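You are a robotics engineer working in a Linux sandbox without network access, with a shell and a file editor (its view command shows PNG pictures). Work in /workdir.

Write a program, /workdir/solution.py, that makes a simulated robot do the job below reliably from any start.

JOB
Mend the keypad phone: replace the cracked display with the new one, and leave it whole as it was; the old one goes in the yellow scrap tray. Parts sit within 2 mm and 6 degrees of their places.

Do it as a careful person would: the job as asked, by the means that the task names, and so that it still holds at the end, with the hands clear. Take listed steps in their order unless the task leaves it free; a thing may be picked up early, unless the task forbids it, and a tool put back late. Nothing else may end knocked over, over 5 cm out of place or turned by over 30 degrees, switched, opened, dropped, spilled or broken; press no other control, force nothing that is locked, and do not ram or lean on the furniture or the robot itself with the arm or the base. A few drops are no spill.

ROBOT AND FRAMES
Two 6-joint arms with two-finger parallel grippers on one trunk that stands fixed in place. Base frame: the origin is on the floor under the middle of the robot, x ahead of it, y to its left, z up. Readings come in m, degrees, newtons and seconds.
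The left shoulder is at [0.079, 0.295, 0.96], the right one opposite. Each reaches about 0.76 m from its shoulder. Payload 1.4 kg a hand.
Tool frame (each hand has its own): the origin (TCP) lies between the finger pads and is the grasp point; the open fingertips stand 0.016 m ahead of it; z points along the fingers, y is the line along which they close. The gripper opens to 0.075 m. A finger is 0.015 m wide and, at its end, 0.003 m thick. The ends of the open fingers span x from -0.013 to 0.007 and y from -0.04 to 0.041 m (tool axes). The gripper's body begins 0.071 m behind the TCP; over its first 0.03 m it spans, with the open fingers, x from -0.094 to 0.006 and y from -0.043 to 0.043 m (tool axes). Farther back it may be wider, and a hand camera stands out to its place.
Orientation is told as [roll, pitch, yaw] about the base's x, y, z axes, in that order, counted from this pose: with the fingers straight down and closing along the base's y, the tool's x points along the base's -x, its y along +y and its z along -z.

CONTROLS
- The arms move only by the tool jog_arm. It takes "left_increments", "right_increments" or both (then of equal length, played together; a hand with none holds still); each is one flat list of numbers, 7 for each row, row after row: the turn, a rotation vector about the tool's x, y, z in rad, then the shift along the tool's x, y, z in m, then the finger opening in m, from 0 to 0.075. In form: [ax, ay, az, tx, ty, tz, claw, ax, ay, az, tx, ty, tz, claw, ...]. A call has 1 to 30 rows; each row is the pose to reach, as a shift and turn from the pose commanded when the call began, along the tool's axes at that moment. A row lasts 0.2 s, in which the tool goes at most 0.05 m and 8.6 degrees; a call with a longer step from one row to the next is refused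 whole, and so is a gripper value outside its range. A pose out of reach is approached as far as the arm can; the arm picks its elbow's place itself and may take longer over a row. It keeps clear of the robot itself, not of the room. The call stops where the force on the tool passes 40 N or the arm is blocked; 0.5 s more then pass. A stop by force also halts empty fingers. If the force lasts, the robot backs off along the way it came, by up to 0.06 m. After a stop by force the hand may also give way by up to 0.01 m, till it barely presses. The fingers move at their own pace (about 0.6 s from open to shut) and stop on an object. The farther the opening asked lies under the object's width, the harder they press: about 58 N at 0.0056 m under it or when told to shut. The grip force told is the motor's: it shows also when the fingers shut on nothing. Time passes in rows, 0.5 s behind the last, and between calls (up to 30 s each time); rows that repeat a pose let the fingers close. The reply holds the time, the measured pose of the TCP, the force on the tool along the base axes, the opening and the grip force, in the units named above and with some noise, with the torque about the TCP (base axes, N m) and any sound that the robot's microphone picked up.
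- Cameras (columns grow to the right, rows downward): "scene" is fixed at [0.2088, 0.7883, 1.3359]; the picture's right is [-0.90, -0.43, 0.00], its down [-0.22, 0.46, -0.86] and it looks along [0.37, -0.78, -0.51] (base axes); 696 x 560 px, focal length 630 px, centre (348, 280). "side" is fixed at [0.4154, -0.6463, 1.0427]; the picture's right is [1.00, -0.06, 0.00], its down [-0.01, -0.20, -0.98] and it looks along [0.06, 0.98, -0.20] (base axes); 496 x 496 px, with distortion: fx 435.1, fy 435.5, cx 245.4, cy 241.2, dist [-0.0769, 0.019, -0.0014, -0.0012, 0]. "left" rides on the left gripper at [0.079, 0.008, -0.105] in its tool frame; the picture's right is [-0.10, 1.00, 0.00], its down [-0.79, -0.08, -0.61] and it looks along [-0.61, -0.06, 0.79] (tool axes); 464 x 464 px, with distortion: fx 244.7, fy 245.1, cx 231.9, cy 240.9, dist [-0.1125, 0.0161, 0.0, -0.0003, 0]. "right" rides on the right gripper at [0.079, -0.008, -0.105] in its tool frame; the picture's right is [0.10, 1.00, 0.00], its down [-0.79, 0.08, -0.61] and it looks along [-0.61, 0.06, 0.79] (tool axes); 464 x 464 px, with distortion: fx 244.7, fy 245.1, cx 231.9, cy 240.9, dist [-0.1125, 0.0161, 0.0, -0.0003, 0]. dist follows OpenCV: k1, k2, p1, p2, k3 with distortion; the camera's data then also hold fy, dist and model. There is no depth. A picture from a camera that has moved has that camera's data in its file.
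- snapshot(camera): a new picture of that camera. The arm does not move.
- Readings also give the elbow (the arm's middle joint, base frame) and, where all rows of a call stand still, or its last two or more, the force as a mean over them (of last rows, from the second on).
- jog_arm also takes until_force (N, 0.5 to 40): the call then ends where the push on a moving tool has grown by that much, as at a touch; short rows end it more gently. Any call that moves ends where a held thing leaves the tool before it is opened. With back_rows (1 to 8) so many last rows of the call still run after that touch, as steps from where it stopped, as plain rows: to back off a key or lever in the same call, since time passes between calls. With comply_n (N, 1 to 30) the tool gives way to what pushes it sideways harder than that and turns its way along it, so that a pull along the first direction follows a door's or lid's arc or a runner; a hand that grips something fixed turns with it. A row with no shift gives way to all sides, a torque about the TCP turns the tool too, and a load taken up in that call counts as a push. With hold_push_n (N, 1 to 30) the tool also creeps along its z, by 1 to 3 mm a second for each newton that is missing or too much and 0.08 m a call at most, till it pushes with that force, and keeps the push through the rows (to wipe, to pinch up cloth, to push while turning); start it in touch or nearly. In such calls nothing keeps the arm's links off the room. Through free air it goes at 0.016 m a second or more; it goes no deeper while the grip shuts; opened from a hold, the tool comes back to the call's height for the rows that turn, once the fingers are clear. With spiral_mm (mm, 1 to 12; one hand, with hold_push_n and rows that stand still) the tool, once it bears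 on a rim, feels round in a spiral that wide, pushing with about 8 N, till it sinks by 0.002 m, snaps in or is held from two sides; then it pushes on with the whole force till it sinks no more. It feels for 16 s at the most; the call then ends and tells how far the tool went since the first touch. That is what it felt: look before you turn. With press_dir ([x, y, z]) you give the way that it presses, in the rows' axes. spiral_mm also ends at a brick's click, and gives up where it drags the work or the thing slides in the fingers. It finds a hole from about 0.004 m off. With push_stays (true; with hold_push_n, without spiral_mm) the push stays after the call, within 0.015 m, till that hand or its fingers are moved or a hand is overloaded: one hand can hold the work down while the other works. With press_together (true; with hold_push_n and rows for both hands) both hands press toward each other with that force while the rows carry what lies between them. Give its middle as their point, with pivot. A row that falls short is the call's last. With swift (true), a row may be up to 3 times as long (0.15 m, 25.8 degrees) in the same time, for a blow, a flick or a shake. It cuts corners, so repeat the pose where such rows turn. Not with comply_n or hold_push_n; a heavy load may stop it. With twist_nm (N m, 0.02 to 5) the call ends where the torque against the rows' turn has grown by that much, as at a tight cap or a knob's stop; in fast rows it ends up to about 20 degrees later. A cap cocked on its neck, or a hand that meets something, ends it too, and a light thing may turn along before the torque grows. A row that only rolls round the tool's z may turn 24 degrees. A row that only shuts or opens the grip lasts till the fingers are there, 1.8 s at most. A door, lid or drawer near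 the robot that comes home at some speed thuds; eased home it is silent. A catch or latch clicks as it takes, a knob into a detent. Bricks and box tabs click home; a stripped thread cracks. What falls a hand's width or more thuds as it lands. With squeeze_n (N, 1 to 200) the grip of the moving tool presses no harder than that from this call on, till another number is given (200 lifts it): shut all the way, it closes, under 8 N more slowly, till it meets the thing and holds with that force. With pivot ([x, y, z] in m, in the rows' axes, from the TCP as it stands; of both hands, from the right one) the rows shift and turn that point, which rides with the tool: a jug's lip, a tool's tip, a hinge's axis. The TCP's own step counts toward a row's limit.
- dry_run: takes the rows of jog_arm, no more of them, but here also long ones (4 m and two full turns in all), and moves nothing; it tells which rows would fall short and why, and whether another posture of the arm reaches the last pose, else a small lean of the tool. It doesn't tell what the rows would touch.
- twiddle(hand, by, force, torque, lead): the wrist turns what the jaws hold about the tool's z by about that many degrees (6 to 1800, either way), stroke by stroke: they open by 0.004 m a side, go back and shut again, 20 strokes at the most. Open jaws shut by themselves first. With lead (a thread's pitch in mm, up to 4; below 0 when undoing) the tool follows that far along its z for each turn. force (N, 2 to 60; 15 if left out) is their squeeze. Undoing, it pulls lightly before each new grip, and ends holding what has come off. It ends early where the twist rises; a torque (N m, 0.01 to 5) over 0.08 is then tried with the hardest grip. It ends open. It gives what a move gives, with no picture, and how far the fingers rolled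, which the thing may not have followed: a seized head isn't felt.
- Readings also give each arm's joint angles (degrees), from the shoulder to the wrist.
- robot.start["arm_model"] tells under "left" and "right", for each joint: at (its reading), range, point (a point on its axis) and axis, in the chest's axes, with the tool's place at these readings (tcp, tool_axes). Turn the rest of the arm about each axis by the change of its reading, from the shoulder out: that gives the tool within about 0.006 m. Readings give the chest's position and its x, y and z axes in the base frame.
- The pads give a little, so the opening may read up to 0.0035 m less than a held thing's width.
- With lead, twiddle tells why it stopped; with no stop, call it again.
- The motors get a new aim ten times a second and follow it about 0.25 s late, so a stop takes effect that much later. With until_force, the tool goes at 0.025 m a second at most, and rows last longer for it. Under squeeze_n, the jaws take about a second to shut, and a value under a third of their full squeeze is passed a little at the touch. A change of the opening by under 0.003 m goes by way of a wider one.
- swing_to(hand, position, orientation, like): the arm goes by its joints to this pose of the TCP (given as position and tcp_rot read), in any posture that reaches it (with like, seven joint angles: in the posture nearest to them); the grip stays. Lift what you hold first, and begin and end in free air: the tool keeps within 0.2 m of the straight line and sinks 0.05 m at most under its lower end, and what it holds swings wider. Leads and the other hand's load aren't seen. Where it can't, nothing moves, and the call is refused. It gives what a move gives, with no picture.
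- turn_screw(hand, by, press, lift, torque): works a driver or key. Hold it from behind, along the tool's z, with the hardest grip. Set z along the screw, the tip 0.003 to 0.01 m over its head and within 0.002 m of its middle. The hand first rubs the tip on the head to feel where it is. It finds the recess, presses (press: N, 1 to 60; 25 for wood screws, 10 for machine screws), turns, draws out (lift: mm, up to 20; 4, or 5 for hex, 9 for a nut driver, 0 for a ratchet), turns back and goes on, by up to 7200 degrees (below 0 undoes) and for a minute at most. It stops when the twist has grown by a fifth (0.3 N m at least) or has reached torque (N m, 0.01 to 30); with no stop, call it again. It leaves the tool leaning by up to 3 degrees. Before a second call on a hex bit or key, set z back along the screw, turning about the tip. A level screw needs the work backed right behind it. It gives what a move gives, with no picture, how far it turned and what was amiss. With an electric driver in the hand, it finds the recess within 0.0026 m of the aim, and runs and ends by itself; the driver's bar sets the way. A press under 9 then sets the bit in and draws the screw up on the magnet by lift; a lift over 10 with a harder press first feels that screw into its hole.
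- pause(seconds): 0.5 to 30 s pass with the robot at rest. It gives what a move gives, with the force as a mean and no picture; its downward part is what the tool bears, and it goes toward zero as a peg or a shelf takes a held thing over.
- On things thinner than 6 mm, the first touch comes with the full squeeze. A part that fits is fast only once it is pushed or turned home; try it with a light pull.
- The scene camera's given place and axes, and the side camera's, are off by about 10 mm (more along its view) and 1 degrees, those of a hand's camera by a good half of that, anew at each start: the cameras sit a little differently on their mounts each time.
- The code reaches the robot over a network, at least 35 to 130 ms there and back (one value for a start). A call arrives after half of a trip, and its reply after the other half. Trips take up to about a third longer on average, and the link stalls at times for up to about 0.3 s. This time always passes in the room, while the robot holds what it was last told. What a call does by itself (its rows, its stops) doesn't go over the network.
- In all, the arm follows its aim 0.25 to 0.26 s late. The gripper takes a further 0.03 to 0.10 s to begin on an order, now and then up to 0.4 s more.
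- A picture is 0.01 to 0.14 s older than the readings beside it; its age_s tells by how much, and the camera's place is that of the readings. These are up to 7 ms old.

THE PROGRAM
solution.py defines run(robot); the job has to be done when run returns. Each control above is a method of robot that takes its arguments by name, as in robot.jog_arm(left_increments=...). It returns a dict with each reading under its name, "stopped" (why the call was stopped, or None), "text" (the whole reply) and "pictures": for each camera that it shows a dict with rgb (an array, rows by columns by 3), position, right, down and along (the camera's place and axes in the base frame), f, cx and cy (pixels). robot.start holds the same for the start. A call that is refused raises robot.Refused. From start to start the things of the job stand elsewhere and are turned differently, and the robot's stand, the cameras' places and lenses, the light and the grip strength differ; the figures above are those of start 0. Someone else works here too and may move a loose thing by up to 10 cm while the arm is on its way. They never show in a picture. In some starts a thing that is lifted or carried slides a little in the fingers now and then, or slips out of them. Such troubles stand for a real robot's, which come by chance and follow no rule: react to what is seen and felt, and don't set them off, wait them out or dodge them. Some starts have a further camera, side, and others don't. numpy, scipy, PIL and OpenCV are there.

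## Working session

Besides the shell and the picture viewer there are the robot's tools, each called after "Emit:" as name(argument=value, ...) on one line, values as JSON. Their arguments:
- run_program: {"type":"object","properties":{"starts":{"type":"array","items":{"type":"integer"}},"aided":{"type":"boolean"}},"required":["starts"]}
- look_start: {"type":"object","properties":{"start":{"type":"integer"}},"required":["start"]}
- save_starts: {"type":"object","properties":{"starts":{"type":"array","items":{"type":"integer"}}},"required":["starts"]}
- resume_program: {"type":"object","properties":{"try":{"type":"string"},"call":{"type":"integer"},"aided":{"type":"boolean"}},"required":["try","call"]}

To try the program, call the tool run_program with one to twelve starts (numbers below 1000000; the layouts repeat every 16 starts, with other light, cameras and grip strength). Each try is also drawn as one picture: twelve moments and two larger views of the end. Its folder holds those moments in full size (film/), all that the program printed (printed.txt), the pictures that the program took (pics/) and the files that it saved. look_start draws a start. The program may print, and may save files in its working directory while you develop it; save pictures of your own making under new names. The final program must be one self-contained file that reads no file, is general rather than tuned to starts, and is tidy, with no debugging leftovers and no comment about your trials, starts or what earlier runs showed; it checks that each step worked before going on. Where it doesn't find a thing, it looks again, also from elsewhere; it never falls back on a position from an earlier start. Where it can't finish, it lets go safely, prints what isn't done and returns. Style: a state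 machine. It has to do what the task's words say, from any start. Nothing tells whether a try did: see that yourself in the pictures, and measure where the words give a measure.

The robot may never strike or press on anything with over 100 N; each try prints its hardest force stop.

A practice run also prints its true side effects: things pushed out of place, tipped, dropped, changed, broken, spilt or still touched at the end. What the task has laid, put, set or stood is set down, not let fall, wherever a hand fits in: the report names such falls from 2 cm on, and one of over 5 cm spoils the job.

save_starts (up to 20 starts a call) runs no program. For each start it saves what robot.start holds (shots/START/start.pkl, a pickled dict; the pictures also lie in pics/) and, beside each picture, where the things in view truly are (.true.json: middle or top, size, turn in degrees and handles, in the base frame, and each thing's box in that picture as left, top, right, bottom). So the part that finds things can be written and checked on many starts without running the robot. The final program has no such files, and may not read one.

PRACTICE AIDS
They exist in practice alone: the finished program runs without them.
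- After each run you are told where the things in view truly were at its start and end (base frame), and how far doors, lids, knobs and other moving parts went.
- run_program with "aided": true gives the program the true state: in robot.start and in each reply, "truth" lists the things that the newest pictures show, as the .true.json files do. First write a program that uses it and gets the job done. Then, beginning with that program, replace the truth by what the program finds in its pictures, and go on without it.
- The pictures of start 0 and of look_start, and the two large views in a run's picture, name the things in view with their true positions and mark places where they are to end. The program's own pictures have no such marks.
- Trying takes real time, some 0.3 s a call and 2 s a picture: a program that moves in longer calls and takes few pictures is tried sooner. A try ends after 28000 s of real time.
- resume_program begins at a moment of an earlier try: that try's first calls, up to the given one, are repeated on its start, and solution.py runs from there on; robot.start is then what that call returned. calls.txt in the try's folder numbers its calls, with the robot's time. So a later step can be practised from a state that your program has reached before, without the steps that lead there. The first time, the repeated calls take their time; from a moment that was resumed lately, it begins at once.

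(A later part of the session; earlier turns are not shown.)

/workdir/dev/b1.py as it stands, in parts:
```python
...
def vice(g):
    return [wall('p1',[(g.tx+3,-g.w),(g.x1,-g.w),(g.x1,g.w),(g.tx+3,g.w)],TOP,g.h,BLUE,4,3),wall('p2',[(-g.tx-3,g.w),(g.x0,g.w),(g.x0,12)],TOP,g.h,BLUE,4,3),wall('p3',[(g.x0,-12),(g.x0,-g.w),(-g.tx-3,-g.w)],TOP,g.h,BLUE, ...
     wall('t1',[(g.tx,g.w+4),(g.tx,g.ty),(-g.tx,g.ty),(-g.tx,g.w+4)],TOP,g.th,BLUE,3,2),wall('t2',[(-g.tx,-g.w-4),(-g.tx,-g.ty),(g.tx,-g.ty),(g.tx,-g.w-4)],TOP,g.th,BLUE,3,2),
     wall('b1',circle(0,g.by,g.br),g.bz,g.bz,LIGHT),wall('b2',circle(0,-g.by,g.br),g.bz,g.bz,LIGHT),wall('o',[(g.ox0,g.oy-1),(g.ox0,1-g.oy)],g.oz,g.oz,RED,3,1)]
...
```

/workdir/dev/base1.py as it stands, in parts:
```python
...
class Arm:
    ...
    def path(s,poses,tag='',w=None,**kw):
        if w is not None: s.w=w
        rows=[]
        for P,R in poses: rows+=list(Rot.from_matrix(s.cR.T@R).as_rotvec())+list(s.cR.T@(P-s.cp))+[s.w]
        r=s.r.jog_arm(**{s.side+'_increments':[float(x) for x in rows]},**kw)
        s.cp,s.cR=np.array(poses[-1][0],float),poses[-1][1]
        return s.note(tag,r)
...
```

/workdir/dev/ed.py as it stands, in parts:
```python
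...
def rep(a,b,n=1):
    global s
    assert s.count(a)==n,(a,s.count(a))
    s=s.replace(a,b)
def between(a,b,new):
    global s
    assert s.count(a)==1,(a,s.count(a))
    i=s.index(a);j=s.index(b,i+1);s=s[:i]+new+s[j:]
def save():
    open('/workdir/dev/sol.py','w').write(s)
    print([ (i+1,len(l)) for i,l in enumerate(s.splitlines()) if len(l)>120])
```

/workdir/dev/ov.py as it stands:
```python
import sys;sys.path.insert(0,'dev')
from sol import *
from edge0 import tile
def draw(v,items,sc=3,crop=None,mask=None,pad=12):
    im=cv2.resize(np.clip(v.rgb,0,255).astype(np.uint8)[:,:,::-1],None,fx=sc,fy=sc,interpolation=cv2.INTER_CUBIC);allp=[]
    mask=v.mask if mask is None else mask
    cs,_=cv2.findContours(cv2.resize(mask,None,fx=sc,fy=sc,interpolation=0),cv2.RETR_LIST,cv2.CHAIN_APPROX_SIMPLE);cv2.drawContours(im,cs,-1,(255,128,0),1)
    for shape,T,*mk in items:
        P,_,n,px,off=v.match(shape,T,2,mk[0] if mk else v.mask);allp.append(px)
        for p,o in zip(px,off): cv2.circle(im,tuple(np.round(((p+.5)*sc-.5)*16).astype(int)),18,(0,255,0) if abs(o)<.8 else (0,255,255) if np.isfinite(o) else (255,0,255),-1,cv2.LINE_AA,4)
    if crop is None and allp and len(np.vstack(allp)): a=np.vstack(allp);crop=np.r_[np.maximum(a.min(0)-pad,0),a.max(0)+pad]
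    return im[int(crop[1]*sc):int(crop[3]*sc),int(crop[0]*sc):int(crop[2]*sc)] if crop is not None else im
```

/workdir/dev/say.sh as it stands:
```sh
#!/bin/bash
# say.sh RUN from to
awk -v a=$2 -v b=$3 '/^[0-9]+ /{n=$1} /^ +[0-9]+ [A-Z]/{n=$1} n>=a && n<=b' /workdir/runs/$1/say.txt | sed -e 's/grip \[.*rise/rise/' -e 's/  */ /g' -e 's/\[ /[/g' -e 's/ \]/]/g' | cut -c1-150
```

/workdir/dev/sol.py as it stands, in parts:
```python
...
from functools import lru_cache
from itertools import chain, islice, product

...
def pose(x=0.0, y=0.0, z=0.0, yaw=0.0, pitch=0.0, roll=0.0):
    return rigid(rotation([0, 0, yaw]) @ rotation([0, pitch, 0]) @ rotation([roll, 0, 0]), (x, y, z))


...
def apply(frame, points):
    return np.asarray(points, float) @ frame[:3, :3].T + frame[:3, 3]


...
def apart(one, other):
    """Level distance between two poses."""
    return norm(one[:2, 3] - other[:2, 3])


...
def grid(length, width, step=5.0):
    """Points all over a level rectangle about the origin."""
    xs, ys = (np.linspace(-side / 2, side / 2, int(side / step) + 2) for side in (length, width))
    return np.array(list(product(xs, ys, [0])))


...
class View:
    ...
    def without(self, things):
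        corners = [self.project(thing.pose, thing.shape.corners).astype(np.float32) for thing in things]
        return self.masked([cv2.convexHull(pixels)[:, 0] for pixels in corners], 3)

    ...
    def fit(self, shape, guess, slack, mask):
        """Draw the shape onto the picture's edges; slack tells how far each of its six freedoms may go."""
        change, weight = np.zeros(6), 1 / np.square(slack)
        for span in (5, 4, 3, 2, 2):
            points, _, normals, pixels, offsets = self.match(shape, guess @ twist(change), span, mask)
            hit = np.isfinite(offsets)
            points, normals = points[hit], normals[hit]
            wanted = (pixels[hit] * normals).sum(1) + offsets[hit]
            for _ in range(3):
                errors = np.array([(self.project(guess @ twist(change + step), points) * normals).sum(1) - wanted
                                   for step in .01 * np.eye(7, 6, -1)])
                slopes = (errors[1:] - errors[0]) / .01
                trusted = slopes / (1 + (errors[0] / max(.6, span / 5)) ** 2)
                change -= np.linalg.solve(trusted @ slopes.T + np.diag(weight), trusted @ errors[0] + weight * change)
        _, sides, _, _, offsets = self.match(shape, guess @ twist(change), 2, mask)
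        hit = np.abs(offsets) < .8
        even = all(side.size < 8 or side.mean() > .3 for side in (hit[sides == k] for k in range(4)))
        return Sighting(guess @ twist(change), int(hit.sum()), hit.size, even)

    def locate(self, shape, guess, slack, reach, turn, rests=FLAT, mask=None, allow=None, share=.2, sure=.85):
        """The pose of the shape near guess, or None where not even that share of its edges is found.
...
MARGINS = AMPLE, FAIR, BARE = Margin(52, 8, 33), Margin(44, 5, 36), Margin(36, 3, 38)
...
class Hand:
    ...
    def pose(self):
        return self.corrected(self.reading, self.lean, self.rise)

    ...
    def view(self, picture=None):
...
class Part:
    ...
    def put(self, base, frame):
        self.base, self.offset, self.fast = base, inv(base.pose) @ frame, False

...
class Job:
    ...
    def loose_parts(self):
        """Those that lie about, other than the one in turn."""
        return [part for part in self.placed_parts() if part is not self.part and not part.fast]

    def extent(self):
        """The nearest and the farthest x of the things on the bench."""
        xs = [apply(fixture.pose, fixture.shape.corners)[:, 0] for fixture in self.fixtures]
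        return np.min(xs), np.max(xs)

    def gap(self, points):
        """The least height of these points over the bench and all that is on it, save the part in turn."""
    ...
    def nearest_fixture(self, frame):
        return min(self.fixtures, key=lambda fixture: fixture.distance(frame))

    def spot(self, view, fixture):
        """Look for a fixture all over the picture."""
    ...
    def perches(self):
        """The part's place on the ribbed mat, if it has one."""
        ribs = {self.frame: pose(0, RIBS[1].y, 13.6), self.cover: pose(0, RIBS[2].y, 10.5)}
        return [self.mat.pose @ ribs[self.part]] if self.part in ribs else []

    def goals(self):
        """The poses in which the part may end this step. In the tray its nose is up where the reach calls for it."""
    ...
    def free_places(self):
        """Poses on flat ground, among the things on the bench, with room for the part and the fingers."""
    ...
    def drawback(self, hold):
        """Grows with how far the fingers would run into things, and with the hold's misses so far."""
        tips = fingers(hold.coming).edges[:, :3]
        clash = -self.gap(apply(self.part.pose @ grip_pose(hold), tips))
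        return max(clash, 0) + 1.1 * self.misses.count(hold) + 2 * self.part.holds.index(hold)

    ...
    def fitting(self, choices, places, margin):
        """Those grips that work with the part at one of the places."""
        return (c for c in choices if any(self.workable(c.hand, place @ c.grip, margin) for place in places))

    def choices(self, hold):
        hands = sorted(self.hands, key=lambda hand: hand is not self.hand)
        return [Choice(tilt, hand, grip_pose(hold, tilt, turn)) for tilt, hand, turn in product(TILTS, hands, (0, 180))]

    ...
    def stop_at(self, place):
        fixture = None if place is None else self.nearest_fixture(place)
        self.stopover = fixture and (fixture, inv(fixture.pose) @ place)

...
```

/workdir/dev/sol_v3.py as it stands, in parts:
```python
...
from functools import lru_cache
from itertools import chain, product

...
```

```bash
cd /workdir && sed -n 860,1270p dev/sol.py
```

```text
        view = hand.view()
        if hand.holding:
            self.see_held(view, hand.holding)
        fixture = self.nearest_fixture(hand.pose)
        mask = view.without(self.placed_parts())
        for area in WIDE_AREAS if widely else CLOSE_AREAS:
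            seen = view.locate(fixture.shape, fixture.pose, NEAR, *area, mask=mask)
            if seen is not None:
                fixture.pose = hand.level(view, seen)
                return view, fixture
        return view, None

    def see_held(self, view, part):
        seen = view.locate(part.shape, part.pose, HELD, 15, 4, heights(0, -3, 3))
        if seen is not None:
            part.put(self.hand, seen)

    def see_part(self, view, slack=LYING, reach=6, turn=4, rests=FLAT):
        """Find the part that is in turn. One that is fast in the phone is best told by the vice."""
        part = self.part
        seen = view.locate(part.shape, part.pose, slack, reach, turn, rests, view.without(self.loose_parts()))
        if seen is not None and not (part.fast and np.abs(apply(seen - part.pose, part.shape.corners)).max() < 4):
            part.put(self.nearest_fixture(seen), seen)
        return seen is not None

    def see_lost(self, view, centre):
        """Find the part anywhere round centre, however it lies."""
        part, mask = self.part, view.without(self.loose_parts())
        for shape in part.sides:
            seen = view.locate(shape, centre, FALLEN, 120, 180, shape.rests(), mask, share=.7, sure=.9,
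                               allow=lambda frame: shape.check(view, frame) and self.may_lie(frame))
            if seen is not None:
                part.shape = shape
                part.put(self.nearest_fixture(seen), seen)
                return True
        return False

    def may_lie(self, frame):
        """Whether the part would rest on something, and short of the leaflet with its pictures of the parts."""
        gap = self.gap(apply(frame, grid(*self.part.shape.size[:2] - 8)))
        return -6 - self.part.shape.size[2] < gap < 6 and frame[0, 3] < self.extent()[1] + 20

    def seat_error(self):
        return untwist(inv(self.vice.pose @ self.part.seat) @ self.part.pose)

    def grip_error(self):
        return (inv(self.part.pose) @ self.hand.pose - self.grip)[:3, 3]

    def arrived(self):
        """Whether the part lies where this step wants it; in the phone, its catch must have snapped and held."""
        fixture, place = self.steps[0].fixture, self.part.pose
        if fixture is self.vice:
            return self.link.catches > 0 and (np.abs(self.seat_error()) < (2, 2, 3.5, 4, 4, 4)).all()
        if fixture is self.mat:
            return apart(place, self.goals()[0]) < 15
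        inside = np.abs((inv(fixture.pose) @ place)[:2, 3]) < fixture.shape.size[:2] / 2 - 15
        return inside.all() and place[2, 3] < 15

    # ---- moving

    def clearance(self, frame):
        return HIGH if self.vice.pose is None or self.vice.distance(frame) < 45 else LOW

    def above(self, frame):
        return raised(frame, max(22, self.clearance(frame) - frame[2, 3]))

    def travel(self, goal):
        """Rise clear, then go to goal on a low way that passes over everything."""
        hand = self.hand
        lack = self.clearance(hand.pose) - hand.pose[2, 3]
        if lack > 6:
            hand.move(raised(hand.pose, lack))
        if self.clearance(hand.pose) - hand.pose[2, 3] > 15:
            raise Setback('the hand does not come clear')
        hand.follow([raised(p, max(0, self.clearance(p) - p[2, 3])) for p in line(hand.pose, goal, 22)])

    def withdraw(self):
        hand = self.hand
        if apart(hand.pose, hand.home) > 30:
            hand.move(raised(hand.pose, max(0, HIGH - hand.pose[2, 3])))
            self.travel(hand.home)

    def use(self, hand):
        if hand is not self.hand:
            self.withdraw()
            self.hand = hand

    def release(self):
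        """Note that the hand no longer bears its part."""
        part, self.hand.holding = self.hand.holding, None
        part.put(self.nearest_fixture(part.pose), part.pose)

    def back_off(self, opening):
        """Loosen the fingers, take the push off them, loosen them further and rise."""
        hand = self.hand
        overhead = self.above(hand.pose)
        hand.grip(opening)
        hand.anchor_aim()
        hand.grip(np.clip(hand.width + np.copysign(14, opening - self.part.hold.width), 0, 75))
        hand.move(overhead, 5)

    def let_go(self):
        """Open while the hand still pushes, since the least pull may undo a catch."""
        self.release()
        self.back_off(self.part.hold.leaving)

    # ---- planning

    def perches(self):
        """The part's place on the ribbed mat, if it has one."""
        ribs = {self.frame: pose(0, RIBS[1].y, 13.6), self.cover: pose(0, RIBS[2].y, 10.5)}
        return [self.mat.pose @ ribs[self.part]] if self.part in ribs else []

    def goals(self):
        """The poses in which the part may end this step. In the tray its nose is up where the reach calls for it."""
        fixture = self.steps[0].fixture
        if fixture is self.tray:
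            return [rigid(hand.bearing(fixture.pose), fixture.pose[:3, 3])
                    @ pose(-12, 0, 6 + 18 * np.sin(np.radians(pitch)), 0, -pitch)
                    for pitch, hand in product(range(0, 37, 4), self.hands)]
        return self.perches() if fixture is self.mat else [fixture.pose @ self.part.seat]

    def free_places(self):
        """Poses on flat ground, among the things on the bench, with room for the part and the fingers."""
        room, front = grid(*self.part.shape.size[:2] + (36, 44)), self.extent()[0] + self.part.shape.radius
        middle = (self.part.pose + self.steps[0].fixture.pose) / 2
        spots = [self.vice.pose @ pose(x, y) for x in range(-160, 21, 20) for y in range(-330, 331, 30)]
        spots = sorted((spot for spot in spots if spot[0, 3] > front), key=lambda spot: apart(spot, middle))
        places = self.perches()
        for yaw in (0, 50, -50, 90, -90):
            turned = (spot @ pose(yaw=yaw) for spot in spots)
            places += islice((place for place in turned if self.gap(apply(place, room)) > -3), 20)
        return places

    def drawback(self, hold):
        """Grows with how far the fingers would run into things, and with the hold's misses so far."""
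        tips = fingers(hold.coming).edges[:, :3]
        clash = -self.gap(apply(self.part.pose @ grip_pose(hold), tips))
        return max(clash, 0) + 1.1 * self.misses.count(hold) + 2 * self.part.holds.index(hold)

    def workable(self, hand, frame, margin):
        return hand.reaches(frame, margin) and hand.reaches(self.above(frame), margin)

    def fitting(self, choices, places, margin):
        """Those grips that work with the part at one of the places."""
        return (c for c in choices if any(self.workable(c.hand, place @ c.grip, margin) for place in places))

    def choices(self, hold):
        hands = sorted(self.hands, key=lambda hand: hand is not self.hand)
        return [Choice(tilt, hand, grip_pose(hold, tilt, turn)) for tilt, hand, turn in product(TILTS, hands, (0, 180))]

    def choose_way(self, hold, margin):
        """The least tilted grip for the whole way, else the best one to a stopover, and that place."""
        part, goals = self.part, self.goals()
        takes = list(self.fitting(self.choices(hold), [part.pose], margin))
        if hold is part.holds[0] or self.steps[0].fixture is not self.vice:
            for choice in self.fitting(takes, goals, margin):
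                return choice, None
        gives, ways = list(self.fitting(self.choices(part.holds[0]), goals, margin)), []
        for place in self.free_places() if takes and gives else ():
            first, second = (next(self.fitting(some, [place], margin), None) for some in (takes, gives))
            if first and second:
                ways.append((abs(first.tilt) + abs(second.tilt), first, place))
        return min(ways, key=lambda way: way[0])[1:] if ways else None

    def stop_at(self, place):
        fixture = None if place is None else self.nearest_fixture(place)
        self.stopover = fixture and (fixture, inv(fixture.pose) @ place)

    def goal(self):
        """Where the held part is to go, or None if this hand cannot bring it there."""
        goals = [self.stopover[0].pose @ self.stopover[1]] if self.stopover else self.goals()
        return next((goal for margin in self.margins for goal in goals
                     if self.workable(self.hand, goal @ inv(self.part.offset), margin)), None)

    # ---- states

    def survey(self):
        pictures = self.link.robot.start['pictures']
        views = [hand.view(pictures[hand.side]) for hand in self.hands]
        views.append(View(pictures['scene'], self.link.gains['scene']))
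        for hand in self.hands:
            hand.anchor_aim()
        self.hand = self.hands[1]
        self.use(self.hands[0])
        missing = [f for f in self.fixtures if not any(self.spot(view, f) for view in views)]
        for view in self.wide_views() if missing else ():
            missing = [f for f in missing if not self.spot(view, f)]
            if not missing:
                break
        if missing:
            print('Not found:', ', '.join(f.name for f in missing))
            return self.finish
        self.vice.shape = VICE
        for part in (self.cover, self.frame, self.old):
            part.fasten(self.vice)
        square = pose(*self.spares.pose[:2, 3], 14, (yaw_of(self.spares.pose) + 45) % 90 - 45)
        self.new.put(self.spares, square)
        return self.plan

    def plan(self):
        part = self.part
        self.tries += 1
        if self.tries > MOST_TRIES:
            return self.finish
        if part is self.new and part.shape is DISPLAY_BACK:
            print(f'The {part.name} lies face down.')
            return self.finish
        holds = part.holds[:1] if part.fast else sorted(part.holds, key=self.drawback)
        for hold, (rank, margin) in product(holds, enumerate(MARGINS)):
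            way = self.choose_way(hold, margin)
            if way:
                (_, hand, self.grip), place = way
                part.hold, self.margins = hold, MARGINS[:rank + 2]
                self.stop_at(place)
                self.use(hand)
                return self.approach
        print(f'No hand reaches the {part.name} and its place.')
        return self.finish

    def approach(self):
        hand, part = self.hand, self.part
        expected = part.pose
        hand.anchor_aim()
        hand.opening = part.hold.coming
        self.travel(raised(self.above(expected @ self.grip), 8))
        if not self.see_part(self.look(widely=True)[0], LYING, 25, 10, heights(0, 5, -5)):
            return self.search
        moved = untwist(inv(expected) @ part.pose)
        if norm(moved[:3]) > 30 or norm(moved[3:]) > 12:
            return self.plan
        return self.grasp if self.workable(hand, part.pose @ self.grip, self.margins[-1]) else self.plan

    def grasp(self):
        hand, part, hold = self.hand, self.part, self.part.hold
        self.misses.append(hold)
        for height in (12, 1.5):
            hand.creep(part.pose @ raised(self.grip, height))
            if not self.see_part(self.look()[0]):
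                return self.search
        if (np.abs(self.grip_error()) > (5, max(3.5, abs(hold.coming - hold.width) / 2 - 1), 7)).any():
            return self.plan
        for _ in range(4):
            if self.grip_error()[2] > .7:
                hand.nudge(-.65 * self.grip_error()[2] * part.pose[:3, 2])
        if hold.least >= 0:
            hand.relax()
        hand.grip(hold.asked, part.squeeze)
        if abs(hand.width - hold.width) < (1 if hold is part.holds[0] else 2.5):
            view, _ = self.look()
            if ((self.see_part(view, PINCHED) or self.see_part(view, FALLEN))
                    and hold.least < hold.depth + self.grip_error()[2] < hold.most):
                self.misses.clear()
                return self.lift
        self.back_off(hold.coming)
        return self.plan

    def lift(self):
        """Draw the part straight up, out of its catches if it has any."""
        hand, part = self.hand, self.part
        start, stride = hand.pose, 2 if part.fast else 3
        part.put(hand, part.pose)
        hand.holding = part
        hand.move(raised(start, 24), stride)
        for _ in range(4):
            if hand.pose[2, 3] > start[2, 3] + 10:
                return self.carry
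            hand.nudge((0, 0, 10))
        self.let_go()
        return self.plan

    def carry(self):
        hand, part, fixture = self.hand, self.part, self.steps[0].fixture
        for _ in range(4):
            goal = self.goal()
            if goal is None:
                break
            self.travel(self.above(goal @ inv(part.offset)))
            view, found = self.look(widely=True)
            if self.stopover:
                return self.set_down
            if found is not fixture:
                if not (self.spot(view, fixture) or any(self.spot(v, fixture) for v in self.wide_views())):
                    break
            elif self.goal() is not None and apart(self.goal(), part.pose) < 20:
                return self.seat if fixture is self.vice else self.set_down
        self.tries += 1
        self.stop_at(next((place for margin in self.margins for place in self.free_places()
                           if self.workable(hand, place @ inv(part.offset), margin)), None))
        return self.carry if self.stopover and self.tries < MOST_TRIES else self.finish

    def set_down(self):
        hand, part, fixture = self.hand, self.part, self.steps[0].fixture
        for height in (12, 0):
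            goal = self.goal()
            if goal is None:
                raise Setback(f'the place for the {part.name} is out of reach')
            hand.creep(raised(goal, height) @ inv(part.offset))
            if height and self.look()[1] is not fixture and not self.stopover:
                raise Setback(f'the {fixture.name} is not where it was')
        hand.touch_down()
        self.let_go()
        return self.inspect

    def seat(self):
        """Bring the part just over its seat, square and centred."""
        hand, part = self.hand, self.part
        lead = np.zeros(2)
        for _ in range(5):
            hand.creep(self.vice.pose @ part.seat @ pose(*lead, part.clear) @ inv(part.offset))
            found = self.look()[1]
            error = self.seat_error()
            if found is self.vice and norm(error[:2]) < 1.4 and abs(error[5]) < 1.5:
                return self.push_home
            lead = np.clip(lead - .4 * error[:2], -2, 2)
            hand.move(raised(hand.pose, part.clear + 16 - error[2]), 4)
        raise Setback(f'the {part.name} does not line up with its seat')

    def push_home(self):
        """Push until the catch snaps. Where it does not, the fingertips may be in the way: grip anew."""
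        hand, part = self.hand, self.part
        if self.seat_error()[2] > 5:
            hand.creep(self.vice.pose @ part.seat @ inv(part.offset))
        for force in PUSHES:
            hand.press(force, 2)
            if self.link.catches > 0 or self.seat_error()[2] > 3:
                break
        if force > PUSHES[0]:
            hand.press(PUSHES[0])
        if self.link.catches <= 0:
            self.look()
            if (np.abs(self.seat_error()) > (1.7, 1.7, 5, 5, 5, 2)).any():
                raise Setback(f'the {part.name} catches on its way down')
        self.let_go()
        return self.inspect

    def inspect(self):
        """Look at the part that was let go."""
        view, _ = self.look(widely=True)
        if not (self.see_part(view, LYING, 20, 15, heights(0, -5))
                or self.see_part(view, FALLEN, 40, 30, heights(0, -8))):
            return self.search
        return self.judge

    def judge(self):
        """Take the part up again unless it is where it belongs."""
        return self.advance if self.arrived() else self.plan

    def advance(self):
        if self.steps[0].fixture is self.vice:
            self.part.fasten(self.vice)
        self.steps.pop(0)
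        self.tries, self.link.catches, self.stopover = 0, 0, None
        return self.plan if self.steps else self.finish

    def recover(self):
        """After a setback: go on if the part is still held, else look where it is."""
        if not self.part.base:
            return self.survey
        if self.hand.holding and self.hand.still_holds():
            return self.carry
        if self.hand.holding:
            self.release()
        if abs(self.hand.width - self.hand.opening) > 1:
            self.back_off(self.part.hold.coming)
        return self.search

    def search(self):
        """Look for the part from higher up, from several sides of the place where it was last."""
        part = self.part
        last = pose(*part.pose[:2, 3], 0, yaw_of(part.pose))
        for x, y in ((0, 0), (0, 90), (0, -90), (-90, 0), (80, 0)):
            centre = pose(x, y) @ last
            outlooks = [pose(centre[0, 3] - back, centre[1, 3], 90, 0, -tilt)
                        for back, tilt in ((0, 0), (20, 10), (40, 20), (80, 25), (140, 25))]
            choice = next(((h, o) for o in outlooks for h in (self.hand, *self.hands) if h.reaches(o)), None)
            if choice:
                self.use(choice[0])
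                self.travel(choice[1])
                self.hand.grip(75)
                if self.see_lost(self.look(widely=True)[0], centre):
                    return self.judge
        print(f'The {part.name} is not to be found.')
        return self.finish

    def finish(self):
        """Put down what is still held and take the hand away."""
        if self.hand.holding:
            self.hand.touch_down()
            self.let_go()
        self.withdraw()
        return None


def run(robot):
    Job(robot).run()
```

```bash
cd /workdir && ls runs | tail -14 && python3 dev/fv.py 037_start96 7:COVER 9:COVER 11:COVER; dev/say.sh 037_start96 0 30 | cut -c1-200 | head -70
```

```text
036_start94
036_start95
037_start100
037_start101
037_start102
037_start103
037_start104
037_start105
037_start106
037_start107
037_start96
037_start97
037_start98
037_start99
 0 fingers reach 24 OK 89/92 x8 d [0.6 0. 3. -0.2 0. -0.2] 6.8
 0 fingers reach 24 OK 90/92 x8 d [3. 3.7 2.8 0.9 0.4 -0.] 4.6
== survey cover
1 swing [340.9 285.4 968.5] [0. 0. -0.] -> [340.9 285.6 968.5] [0.0, 0.0, 0.0] 5.4
2 swing [271.9 -33.2 999.8] [-0. -0.5 0.1] -> [271.9 -33.2 999.8] [0.0, -0.5, 0.1] 6.2
3 r withdraw.move t 7.0 [272. -33.2 244.8 -0. -0.5 0.1] err [0. 0. 0.] lag [-0. -0. -0.] F [-0.2, -0.1, -0.2] w 75.2 el 74
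4 r withdraw.travel t 10.4 [269.6 -320.8 199.2 -0.3 0. -0.1] err [-0.4 -0.8 -0.8] lag [-0.1 0.3 2.8] F [-0.7, -0.2, -0.7] w 75.2 el 114
 4 CLOSED_PHONE reach 50.566787519082126 OK 143/168 x4 d [7. -7.8 -7.3 -0.1 -1.1 -3.6] 0.4
 4 RIBBED_MAT reach 72.40338389882064 OK 151/174 x4 d [19.8 -0.8 -4.7 0.7 0.6 -2.4] 0.6
 4 SPARES_MAT reach 29.449108645254444 OK 88/88 x4 d [2.7 -5.9 -1.3 0.4 0.5 22.8] 0.7
 4 TRAY reach 36.19478553604096 OK 79/79 x4 d [0.8 -5.1 -9.7 1.1 0.8 5.] 0.7
== plan cover
 hold 0 [0.0, np.float64(7.2)] left [0. 0. 6.9 0. -24. 0.] stop None
== approach cover
5 swing [340.9 285.6 968.5] [0. 0. 0.] -> [340.9 285.5 968.5] [0.0, 0.0, 0.0] 13.1
6 l approach.travel t 16.2 [530.8 186.6 70.9 0. -24. -3.4] err [-0.4 0.1 -0.1] lag [-2.5 1.7 2.5] F [-2.0, 1.3, 0.1] w 66.2 el 87
 7 VICE reach 35 OK 74/104 x22 d [9.1 14.5 -0.8 1.1 0.2 -0.3] 5.9
 7 COVER reach 25 OK 140/142 x1 d [0.3 -0.2 -0.1 0.5 -0.3 0.4] 0.1
 hand in part [-9.8 -13.3 38.6 -1.2 -24.2 1.] rise 1.0 lean [-1. -0.4 0.]
== grasp cover
8 l grasp.creep t 22.1 [540.6 198.5 51.8 -0.3 -24. -3.8] err [-0.8 -0.7 -0.1] lag [-3. -0.1 2.6] F [-0.3, -0.8, 0.5] w 66.2 el 86
 9 VICE reach 8 OK 112/126 x1 d [-0.5 2.3 0.7 0.2 -0.1 0.3] 0.0
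 9 COVER reach 6 OK 137/142 x1 d [0.2 -0. -0.3 0.6 -0.3 0.4] 0.0
 hand in part [-0.4 -3.2 18. -0.4 -24. -0.1] rise 0.4 lean [-1.2 -0.3 0.]
10 l grasp.creep t 24.3 [541.1 200.9 42.7 -0.3 -24. -3.5] err [0.1 -0.4 1.2] lag [2.4 -0.9 7.5] F [0.6, -0.5, 0.7] w 66.2 el 86
 11 VICE reach 8 OK 112/125 x1 d [-0.4 0.1 -0.1 -0.1 -0.1 0.1] 0.1
 11 COVER reach 6 FAIL 131/142 uneven x4 d [0.3 -0.2 -0.4 0.6 -0.2 0.3] 0.3
== search cover
12 l travel.move t 25.7 [536.9 201.6 59.3 0.1 -23.1 -3.7] err [-4. 0.5 -3.7] lag [-5.9 1.2 -10.] F [-0.1, 1.4, -0.9] w 66.2 el 85
13 l search.travel t 27.1 [519. 201.5 90.2 -0.2 -9.9 0.2] err [-1.6 -0. 0.2] lag [-0.4 -0.7 3.4] F [-9.0, 1.3, -0.3] w 66.2 el 64
14 l search.grip t 28.3 [519.1 201.7 90.9 -0.4 -9.8 0.4] lag [-0.4 -0.5 4.1] F [-4.9, 0.9, 0.0] w 74.8 el 63
 15 VICE reach 35 OK 125/138 x1 d [0.5 -2.3 -1.2 -0.7 -0.8 0.2] 0.2
 15 COVER reach 120 OK 140/142 x8 d [-0.8 -1.5 33.6 0.2 1.2 0.] 4.2
== FOUND phone [0, 0, 34, 0, 1, 0]
== plan cover
 hold 0 [1.1, np.float64(6.2)] left [0. 0. 6.9 0. -24. 0.] stop None
== approach cover
16 swing [516.4 201.5 845.] [0.8 -9.8 0.2] -> [516.7 201.1 845.7] [0.8, -9.8, 0.1] 31.5
17 l approach.travel t 32.9 [539.4 200. 69.3 0.6 -22.3 -3.9] err [-0.4 -0.1 -1.7] lag [-1.5 0.7 -5.3] F [5.9, -0.8, -0.8] w 66.2 el 84
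 18 VICE reach 35 OK 122/135 x4 d [-0.1 -0.1 1.6 0.7 1. -0.6] 0.5
 18 COVER reach 25 OK 140/142 x1 d [0.2 0.2 -0.5 0.6 -1.7 0.6] 0.0
 hand in part [-1.9 0.9 34.4 -1.1 -22.9 0.2] rise 0.4 lean [-1.1 -0.4 0.]
== grasp cover
19 l grasp.creep t 36.1 [540. 199.7 51.9 0.8 -24.1 -3.8] err [-0.8 0.6 -0.2] lag [1.5 0.2 6.1] F [-1.2, 0.2, 0.5] w 66.2 el 86
 20 VICE reach 8 OK 117/135 x1 d [-0.4 0.7 -0.8 0. -0. 0.2] 0.2
 20 COVER reach 6 OK 139/142 x1 d [0.1 -0.1 -0.2 -0.1 0.2 -0.1] 0.1
 hand in part [-0.9 0.3 19.5 0. -23.8 -0.1] rise 1.2 lean [-1.2 -0.4 0.]
21 l grasp.creep t 38.6 [540.3 200.3 42.6 0.7 -24.4 -3.6] err [-0.2 0.5 1.3] lag [2.2 -0. 7.5] F [0.4, -0.5, 0.9] w 66.2 el 87
 22 VICE reach 8 OK 112/128 x1 d [-0.1 0.4 0.7 0.2 -0. 0.2] 0.0
 22 COVER reach 6 FAIL 128/142 uneven x4 d [0.3 0.1 -0.3 -0.2 -0.1 -0.2] 0.1
== search cover
23 l travel.move t 39.8 [536.2 201.4 58. 0.7 -23.4 -3.6] err [-4. 1. -5.] lag [-5.8 1.7 -11.3] F [0.7, -0.3, -1.7] w 66.2 el 86
24 l search.travel t 41.2 [518.3 200. 90.3 -0.1 -9.9 0.1] err [-2.2 -0.1 0.3] lag [-1. -0.8 3.5] F [-7.3, 2.0, -0.8] w 66.2 el 64
25 l search.grip t 42.4 [518.3 200.8 89.9 -0.2 -9.8 0.3] lag [-0.9 -0. 3.1] F [-4.4, 0.3, -0.3] w 74.9 el 63
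 26 VICE reach 35 OK 123/138 x1 d [0.9 -1.5 -1.6 -0.9 -0.5 0.3] 0.1
 26 COVER reach 120 OK 140/142 x8 d [-0.3 -0.3 34.1 0.1 0.9 -0.3] 1.5
== FOUND phone [0, 0, 34, 0, 1, 0]
== plan cover
 hold 0 [2.2, np.float64(5.8)] left [0. 0. 6.9 0. -24. 0.] stop None
== approach cover
27 swing [515.6 200.5 844.1] [1.2 -9.7 0.1] -> [516.3 199.5 845.2] [1.3, -9.8, -0.1] 45.4
28 l approach.travel t 46.8 [539.9 199.6 69.8 0.4 -23. -3.9] err [-0.3 -0.3 -1.3] lag [-1.7 -1.3 -4.9] F [6.0, -1.8, -1.0] w 66.0 el 84
 29 VICE reach 35 OK 120/136 x1 d [-0.2 0.7 2.5 0.9 0.4 -0.2] 0.1
 29 COVER reach 25 OK 140/142 x1 d [0.6 0.1 -1.4 0.4 -1.2 0.3] 0.1
 hand in part [-0.9 0.7 35. -1.2 -23.2 0.2] rise -0.2 lean [-1.4 -0.3 0.]
== grasp cover
30 l grasp.creep t 49.9 [541.2 199.6 53.3 0.5 -24.5 -3.5] err [0.4 0.2 1.6] lag [2.6 -0.3 7.8] F [1.1, -0.3, 1.7] w 66.0 el 86
```

View /tmp/a.png

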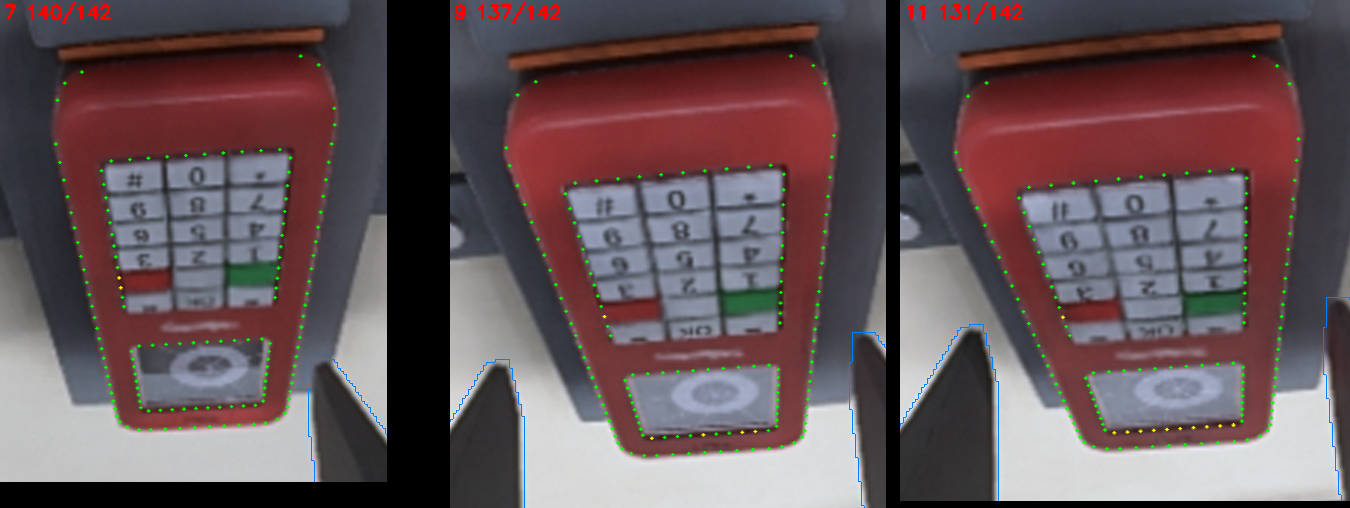

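```bash
cd /workdir && dev/say.sh 037_start101 55 85 | cut -c1-190 | head -90; cat dev/t3.py
```

```text
55 l back_off.grip t 99.8 [565. 364.3 13.6 -0.1 -12.7 -17.5] lag [-0.1 0.3 -0.] F [0.5, 0.7, 0.2] w 67.5 el 62
56 l back_off.move t 101.8 [562.7 364.4 43.4 -0.5 -12. -17.3] err [-2.3 -1. -4.6] lag [-4.2 -0.5 -11.3] F [-0.6, -0.2, -1.5] w 67.5 el 59
== inspect display frame
 57 RIBBED_MAT reach 35 OK 71/83 x7 d [0.5 -0.1 0.4 -0. -0.1 -0.] 0.5
 57 FRAME reach 20 OK 182/182 x1 d [-1. -0.6 -0.3 0. 0.3 0.2] 0.0
 hand in part [15.5 -0.8 32. -0.1 -12.2 -0.2] rise -5.6 lean [0.1 2.2 0.]
== advance display frame
== plan cracked display
 hold 0 [0.0, 2.0] left [0. 0. 3.1 0. -12. 0.] stop ('phone', array([-40., -150., 0., 0., 0., 0.]))
== approach cracked display
58 swing [558.7 365.1 803.4] [0.4 -14. -17.5] -> [559.6 365.4 802.3] [0.4, -14.1, -17.6] 121.4
59 l approach.travel t 124.7 [514.7 98.1 71.3 0.1 -11.9 -3.6] err [-1.5 -0.6 0.3] lag [0.1 -0.1 3.8] F [-6.7, 3.2, -0.5] w 42.0 el 61
 60 VICE reach 35 OK 156/158 x1 d [-2.2 -0.1 -4.8 0.4 0.9 -0.1] 0.2
 60 OLD_DISPLAY reach 25 OK 118/118 x1 d [-0.6 -0. 1.1 0. -0.1 0.] 0.2
 hand in part [-0.7 -0.4 41.7 -0.2 -12.8 0.1] rise -0.4 lean [0.1 1.2 0.]
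== grasp cracked display
61 l grasp.creep t 128.7 [514.7 98.4 49.6 0. -12.2 -3.6] err [-0.5 0.3 -0.5] lag [1.4 -0.5 5.9] F [-3.9, 2.4, -0.5] w 42.0 el 63
 62 VICE reach 8 OK 150/153 x1 d [0.1 0.2 0.2 -0. 0.1 0.] 0.2
 62 OLD_DISPLAY reach 6 OK 118/118 x1 d [-1.2 0.1 1.6 -0. 0.3 0.] 0.1
 hand in part [-1. -0.4 14.7 0.1 -12.3 0.] rise -0.6 lean [0.1 1.1 0.]
63 l grasp.creep t 130.9 [516.6 98.2 41.1 0.1 -12.3 -3.6] err [1.2 -0. 1.5] lag [-0.3 0.6 5.] F [-2.1, 1.5, 0.7] w 42.0 el 62
 64 VICE reach 8 OK 149/151 x1 d [0.7 0.8 0.3 -0.1 0. 0.1] 0.1
 64 OLD_DISPLAY reach 6 OK 117/118 x1 d [-1. 0.1 1.4 -0. 0. 0.1] 0.0
 hand in part [0.4 -0.7 6.1 0.2 -12.4 -0.] rise -0.8 lean [0.2 1.1 0.]
65 l grasp.nudge t 132.0 [516.2 98.2 38.2 0.2 -12.1 -3.6] lag [-0.8 0.6 4.3] F [-5.4, 1.8, 0.4] w 42.0 el 62
66 l grasp.grip t 133.8 [517.4 99.3 38.1 0.4 -12.4 -3.7] lag [0.4 1.7 4.2] F [2.3, -0.9, 3.0] w 32.9 el 62
 67 VICE reach 8 OK 153/155 x1 d [-0. -0.3 -0.1 -0. 0.1 -0.] 0.1
 67 OLD_DISPLAY reach 6 OK 78/78 x1 d [-0.5 0. 1. -0. -0.1 0.1] 0.1
 hand in part [1. 0.1 3.3 0.5 -12.5 -0.1] rise -0.7 lean [0.3 1. 0.]
== lift cracked display
 !! 68 jog_arm ['heard: pop'] None
68 l lift.move t 137.0 [514.6 100. 57.1 0.8 -11.7 -3.8] err [-2.7 0.9 -5.1] lag [-4.2 1.7 -11.6] F [-0.1, 0.2, -2.0] w 32.9 el 60
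== carry cracked display
69 l carry.travel t 139.2 [440.9 -47. 48.9 0.5 -12.3 -3.8] err [-1.3 -0.4 0.9] lag [0.7 -0.6 4.5] F [-5.8, 5.3, 0.4] w 32.9 el 50
 70 OLD_DISPLAY reach 15 OK 54/78 x4 d [-0.3 0. 1. -0.1 -1.2 -0.1] 0.8
 held [1.3 0.1 2.3 0.6 -11.3 -0.1]
 70 VICE reach 35 OK 62/69 x4 d [6.2 -6.5 0.6 0. 0.5 -0.3] 1.3
== set_down cracked display
== Setback: the place for the cracked display is out of reach.
== recover cracked display
71 l still_holds.grip t 141.1 [440.8 -47.4 48. 0.5 -12.7 -3.8] lag [0.6 -1. 4.6] F [-4.0, 4.7, 0.3] w 32.9 el 50
== carry cracked display
== finish cracked display
72 l touch_down.press t 145.1 [433.6 -41.4 35.2 1.8 -10.9 -3.9] lag [1.6 -2.2 6.5] F [-2.0, 2.7, 1.0] w 32.9 el 51
73 l touch_down.press t 146.5 [428.4 -36.2 23.1 2.9 -9.5 -3.9] lag [2.7 -2.4 6.2] F [1.0, 0.1, 0.5] w 32.9 el 51
74 l touch_down.press t 147.8 [423.5 -31.6 11.4 3.7 -8.4 -4.] lag [2.4 -2.3 6.1] F [0.9, -0.1, 1.8] w 32.9 el 52
75 l touch_down.press t 149.2 [421.2 -29.6 6.6 4.2 -7.9 -4.1] lag [4.5 -4.4 12.3] F [-3.7, 2.9, 3.3] w 32.9 el 53
76 l touch_down.press t 150.1 [420.8 -30. 6.3 4.2 -7.9 -4.1] lag [6.2 -6.6 16.6] F [-6.3, 6.3, 5.5] w 32.9 el 53
77 l relax.press t 151.9 [420.9 -29.9 7.8 4.2 -7.8 -4.1] lag [-0.5 0.7 -0.2] F [-1.8, 2.9, -0.4] w 32.9 el 52
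78 l back_off.grip t 153.1 [421.9 -30.7 7.4 4. -8. -4.] lag [0.5 -0.2 -0.6] F [2.5, -2.9, -0.1] w 38.9 el 52
79 swing [419.7 -31.4 763.9] [3.2 -8.2 -3.9] -> [419.9 -31.2 763.8] [3.2, -8.2, -3.9] 153.8
80 l back_off.grip t 154.9 [422.1 -30.3 7.3 4. -8. -4.] lag [0.2 0.4 -0.1] F [0.3, 0.0, 0.0] w 52.5 el 52
81 l back_off.move t 157.4 [418.9 -27.7 42.7 4.6 -7.2 -4.1] err [-2.2 2. -5.3] lag [-3.1 3.5 -11.8] F [0.4, -0.3, -1.0] w 52.5 el 49
82 l withdraw.move t 158.4 [417.7 -27. 61.5 4.8 -6.9 -4.1] err [-1.2 0.7 -1.5] lag [-2.3 1.7 -7.9] F [-1.3, 1.6, -1.0] w 52.5 el 46
83 l withdraw.travel t 163.3 [269.2 369.1 200.2 0.2 -0.1 -0.2] err [-0.8 -0.9 0.2] lag [-0.9 -1. -3.4] F [-3.3, -0.6, -3.2] w 52.5 el 112
== Not done: the cracked display is not put in its place on the scrap tray.
== Not done: the new display is not put in its place on the phone.
== Not done: the display frame is not put in its place on the phone.
== Not done: the cover is not put in its place on the phone.
"""offline: what the planner chooses in each layout"""
from t1 import *
for i in (range(16) if len(sys.argv)<2 else map(int,sys.argv[1:])):
    J=Job(Fake(i));T=truths(i);t=time.time()
    for f,n in zip(J.fixtures,NAMES):f.pose=tp(T[n])
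    for p in(J.cover,J.frame,J.old):p.fasten(J.vice)
    J.new.put(J.spares,J.spares.pose@pose(z=14));o=[]
    J.use=lambda h:setattr(J,'hand',h)
    while J.steps:
        J.tries=0
        s=J.plan()
        if s!=J.approach: o.append('FAIL');break
        tag='!'*(len(J.margins)-2)+('A' if J.part.hold is not J.part.holds[0] else '')
        tilt=np.degrees(np.arccos(J.grip[2,2]))
        J.part.base,J.part.offset,J.part.fast=J.hand,inv(J.grip),False;G=J.goal()
        tag+=f'{J.hand.side[0]}{tilt:.0f}'+('T' if J.grip[0,0]<0 else '')+(f'>{G[:2,3].round()}{yaw_of(G):.0f}' if J.stopover is not None else f'/{np.degrees(np.arccos((G@J.grip)[2,2])):.0f}' if J.steps[0].fixture is J.tray else '')
        o.append(tag);J.part.put(J.nearest_fixture(G),G)
        if J.stopover is None:J.steps.pop(0)
        if len(o)>12:break
    print(i,*[f.pose[:2,3].round() for f in J.fixtures],*o,round(time.time()-t,1))
```

```bash
cd /workdir && cat dev/mk.sh && sed -n 1,40p dev/t1.py && cd dev && time python3 t3.py
```

```text
#!/bin/bash
cd /workdir; cat dev/sol.py "$@" > solution.py; python3 -c "import solution"
import sys,time,io,contextlib;sys.path.insert(0,'dev')
from sol import *
import sol
from kin import start,truths
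np.set_printoptions(precision=1,suppress=True,linewidth=200)
class Fake:
    class Refused(Exception):pass
    def __init__(s,i): s.start=start(i)
def tp(t): return pose(*(1000*np.array(t['centre'][:2])),0,t['yaw']+90)
LAST=[]
of=View.fit
def fit(s,*a):
    r=of(s,*a);LAST.append(r);return r
View.fit=fit
NAMES=['red front cover','green ribbed mat','green spares mat','yellow scrap tray']
if __name__=='__main__':
  for i in (range(16) if len(sys.argv)<2 else map(int,sys.argv[1:])):
    t=time.time();LAST.clear();J=Job(Fake(i));T=truths(i)
    print(i,'cal',[untwist(inv(h.nominal_mount)@h.mount)[:3] for h in J.hands],[s.matched for s in LAST],round(time.time()-t,1))
    P=J.link.robot.start['pictures']
    for cam in('left','right','scene','side'):
        if cam not in P:continue
        t=time.time();v=J.hands[cam=='right'].view(P[cam]) if cam in('left','right') else View(P[cam],J.link.gains[cam]);o=[]
        for f,n in zip(J.fixtures,NAMES):
            LAST.clear();ok=J.spot(v,f);b=max(LAST,key=lambda s:3*s.matched-s.shown) if LAST else None
            e=untwist(inv(tp(T[n]))@b.pose) if b else np.zeros(6)
            o.append(('+' if ok else '-')+(f'{b.matched}/{b.shown}({e[0]:.0f},{e[1]:.0f},{e[2]:.0f};{e[5]:.0f})' if b else ''))
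        print('   ',cam.ljust(5),*[s.ljust(28) for s in o],round(time.time()-t,1))
0 [540. 200.] [548. 462.] [448. -20.] [586. -29.] l24 l20 l16>[420.  50.]-50 r0/28 l16 l20 l24 14.8
1 [490. 200.] [435. 454.] [380.  77.] [542.  30.] l0 l4 l4/20 l4 l4 l0 2.5
2 [390. 100.] [352. 355.] [263. -47.] [440. -85.] l0 l0 l0/20 l0 l0 l0 3.1
3 [440. 200.] [383. 407.] [350. -22.] [492. -28.] l0 l0 l0/20 l0 l0 l0 2.7
4 [490.  50.] [434. 280.] [ 405. -107.] [ 525. -112.] l12 l16 l16>[430. -40.]0 r0/8 l24 l16 l12 11.9
5 [490. 100.] [548. 363.] [391. -59.] [ 594. -131.] l20 l16 l12>[390.  10.]0 r0/24 l12 l16 l20 14.8
6 [440. 200.] [408. 418.] [379.  60.] [522.  74.] l0 l0 l0/12 l0 l0 l0 2.7
7 [440. 150.] [375. 364.] [377. -47.] [521. -23.] l0 l0 l0/24 l4 l0 l0 2.7
8 [390. 200.] [453. 461.] [319.  59.] [497. -21.] l4 l0 l0/20 l0 l0 l4 2.7
9 [490. 150.] [429. 339.] [360.   6.] [574. -79.] l0 l4 l8>[410. -30.]50 r0/24 l8 l4 l0 17.5
10 [490. 150.] [467. 365.] [366. -17.] [548. -28.] l0 l4 l8/28 l8 l4 l0 2.8
11 [490. 150.] [475. 381.] [404. -21.] [551.  -5.] l4 l8 l8/28 l8 l8 l4 2.6
12 [440. 150.] [357. 392.] [302.  54.] [497. -31.] l0 l0 l0/20 l0 l0 l0 2.6
13 [440.   0.] [451. 238.] [ 363. -222.] [ 550. -152.] l8 l12 r12/12 r12 l12 l8 3.0
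14 [490. 200.] [468. 439.] [394.  29.] [536.  33.] l0 l4 l4/20 l4 l4 l0 2.6
15 [390. 100.] [412. 331.] [270. -30.] [447. -47.] l0 l0 l0/12 l0 l0 l0 3.1
real	2m9.476s
user	2m8.495s
sys	0m1.112s
```

```bash
cd /workdir && cat > /tmp/e.py <<'EOF'
import sys;sys.path.insert(0,'dev')
from ed import *
rep("""        even = all(side.size < 8 or side.mean() > .3 for side in (hit[sides == k] for k in range(4)))
""","""        gaps = [side.size for side in (hit[sides == k] for k in range(4)) if side.size > 7 and side.mean() <= .3]
        even = sum(gaps) <= .1 * hit.size
""")
rep("""        \"\"\"Find the part that is in turn. One that is fast in the phone is best told by the vice.\"\"\"
        part = self.part
        seen = view.locate(part.shape, part.pose, slack, reach, turn, rests, view.without(self.loose_parts()))
        if seen is not None and not (part.fast and np.abs(apply(seen - part.pose, part.shape.corners)).max() < 4):
            part.put(self.nearest_fixture(seen), seen)
        return seen is not None
""","""        \"\"\"Find the part that is in turn, near where it should be.\"\"\"
        part = self.part
        seen = view.locate(part.shape, part.pose, slack, reach, turn, rests, view.without(self.loose_parts()))
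        if seen is not None:
            self.note(seen)
        return seen is not None
""")
rep("""                part.shape = shape
                part.put(self.nearest_fixture(seen), seen)
                return True
        return False
""","""                part.shape = shape
                self.note(seen)
                return True
        return False

    def note(self, seen):
        \"\"\"Keep where the part in turn was seen. One that is fast in the phone is best told by the vice.\"\"\"
        part = self.part
        if not (part.fast and np.abs(apply(seen - part.pose, part.shape.corners)).max() < 4):
            part.put(self.nearest_fixture(seen), seen)
""")
between("    def free_places(self):","    def drawback(self","""    def free_places(self):
        \"\"\"Poses on flat ground with room for the part and the fingers, from halfway to its goal outward.\"\"\"
        room, front = grid(*self.part.shape.size[:2] + (36, 44)), self.extent()[0] + self.part.shape.radius
        middle = (self.part.pose + self.steps[0].fixture.pose) / 2
        spots = [self.vice.pose @ pose(x, y) for x in range(-160, 21, 20) for y in range(-330, 331, 30)]
        spots = sorted((spot for spot in spots if spot[0, 3] > front), key=lambda spot: apart(spot, middle))
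        places = (spot @ pose(yaw=yaw) for spot in spots for yaw in (0, 50, -50, 90, -90))
        return chain(self.perches(), (place for place in places if self.gap(apply(place, room)) > -3))

""")
between("        gives, ways = list(","    def stop_at(self","""        gives = list(self.fitting(self.choices(part.holds[0]), goals, margin))
        return self.choose_stopover(takes, gives, margin)

    def choose_stopover(self, takes, gives, margin):
        \"\"\"One of the grips takes, and a free place to which it brings the part for one of the grips gives.\"\"\"
        ways = []
        for place in self.free_places() if takes and gives else ():
            first = next(self.fitting(takes, [place], margin), None)
            second = first and next(self.fitting(gives, [place], margin), None)
            if second:
                ways.append((abs(first.tilt) + abs(second.tilt), first, place))
            if len(ways) == 30:
                break
        return min(ways, key=lambda way: way[0])[1:] if ways else None

""")
rep("""        goals = [self.stopover[0].pose @ self.stopover[1]] if self.stopover else self.goals()
        return next((goal for margin in self.margins for goal in goals
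""","""        goals = [self.stopover[0].pose @ self.stopover[1]] if self.stopover else self.goals()
        return next((goal for margin in (MARGINS if self.stopover else self.margins) for goal in goals
""")
rep("""        self.stop_at(next((place for margin in self.margins for place in self.free_places()
""","""        self.stop_at(next((place for margin in MARGINS for place in self.free_places()
""")
rep("from itertools import chain, islice, product","from itertools import chain, product")
save()
EOF
cat dev/ed.py; python3 /tmp/e.py && cd dev && time python3 t3.py 0 4 5 9
```

```text
s=open('/workdir/dev/sol.py').read()
def rep(a,b,n=1):
    global s
    assert s.count(a)==n,(a,s.count(a))
    s=s.replace(a,b)
def between(a,b,new):
    global s
    assert s.count(a)==1,(a,s.count(a))
    i=s.index(a);j=s.index(b,i+1);s=s[:i]+new+s[j:]
def save():
    open('/workdir/dev/sol.py','w').write(s)
    print([ (i+1,len(l)) for i,l in enumerate(s.splitlines()) if len(l)>120])
[]
0 [540. 200.] [548. 462.] [448. -20.] [586. -29.] l24 l20 l16>[420.  50.]-50 r0/28 l16 l20 l24 16.2
4 [490.  50.] [434. 280.] [ 405. -107.] [ 525. -112.] l12 l16 l16>[430. -40.]0 r0/8 l24 l16 l12 9.3
5 [490. 100.] [548. 363.] [391. -59.] [ 594. -131.] l20 l16 l12>[450. -20.]-50 r0/24 l12 l16 l20 14.9
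9 [490. 150.] [429. 339.] [360.   6.] [574. -79.] l0 l4 l8>[450.   0.]-50 r0/24 l8 l4 l0 13.3
real	1m3.824s
user	1m3.617s
sys	0m0.360s
```

```bash
cd /workdir && sed -i 's/if len(ways) == 30:/if len(ways) == 70:/' dev/sol.py && cd dev && time python3 t3.py 0 4 5 9; cd .. && dev/mk.sh dev/trace.py; cat dev/sum.sh
```

```text
0 [540. 200.] [548. 462.] [448. -20.] [586. -29.] l24 l20 l16>[420.  50.]-50 r0/28 l16 l20 l24 20.2
4 [490.  50.] [434. 280.] [ 405. -107.] [ 525. -112.] l12 l16 l16>[430. -40.]0 r0/8 l24 l16 l12 15.4
5 [490. 100.] [548. 363.] [391. -59.] [ 594. -131.] l20 l16 l12>[450. -20.]-50 r0/24 l12 l16 l20 31.0
9 [490. 150.] [429. 339.] [360.   6.] [574. -79.] l0 l4 l8>[450.   0.]-50 r0/24 l8 l4 l0 16.6
#!/bin/bash
# one line per run: g grasp, L lift, s seat, P push, <sounds>, setbacks
for r in "$@"; do echo "$(basename $r): $(grep -E '^== |!!|Traceback' $r/say.txt | grep -vE '^== (plan|approach|carry|inspect)' | sed -e 's/== grasp.*/g/' -e 's/== lift \(...\).*/L\1/' -e 's/== seat.*/s/' -e 's/== push_home.*/P/' -e 's/== set_down.*/d/' -e 's/== advance.*/|/' -e 's/== survey.*//' -e '/!!.*stopped in/d' -e 's/Setback: //' -e 's/the arm stopped.*left the tool.*/LOST/' -e '/== recover/d' -e 's/== search.*/SEARCH/' -e 's/== finish.*/END/' -e "s/.*heard: *\([^]]*\)'\] None/<\1>/" -e 's/^== \(.*\)/{\1}/' | tr '\n' ' ')"; done
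real	1m33.477s
user	1m33.291s
sys	0m0.360s
```

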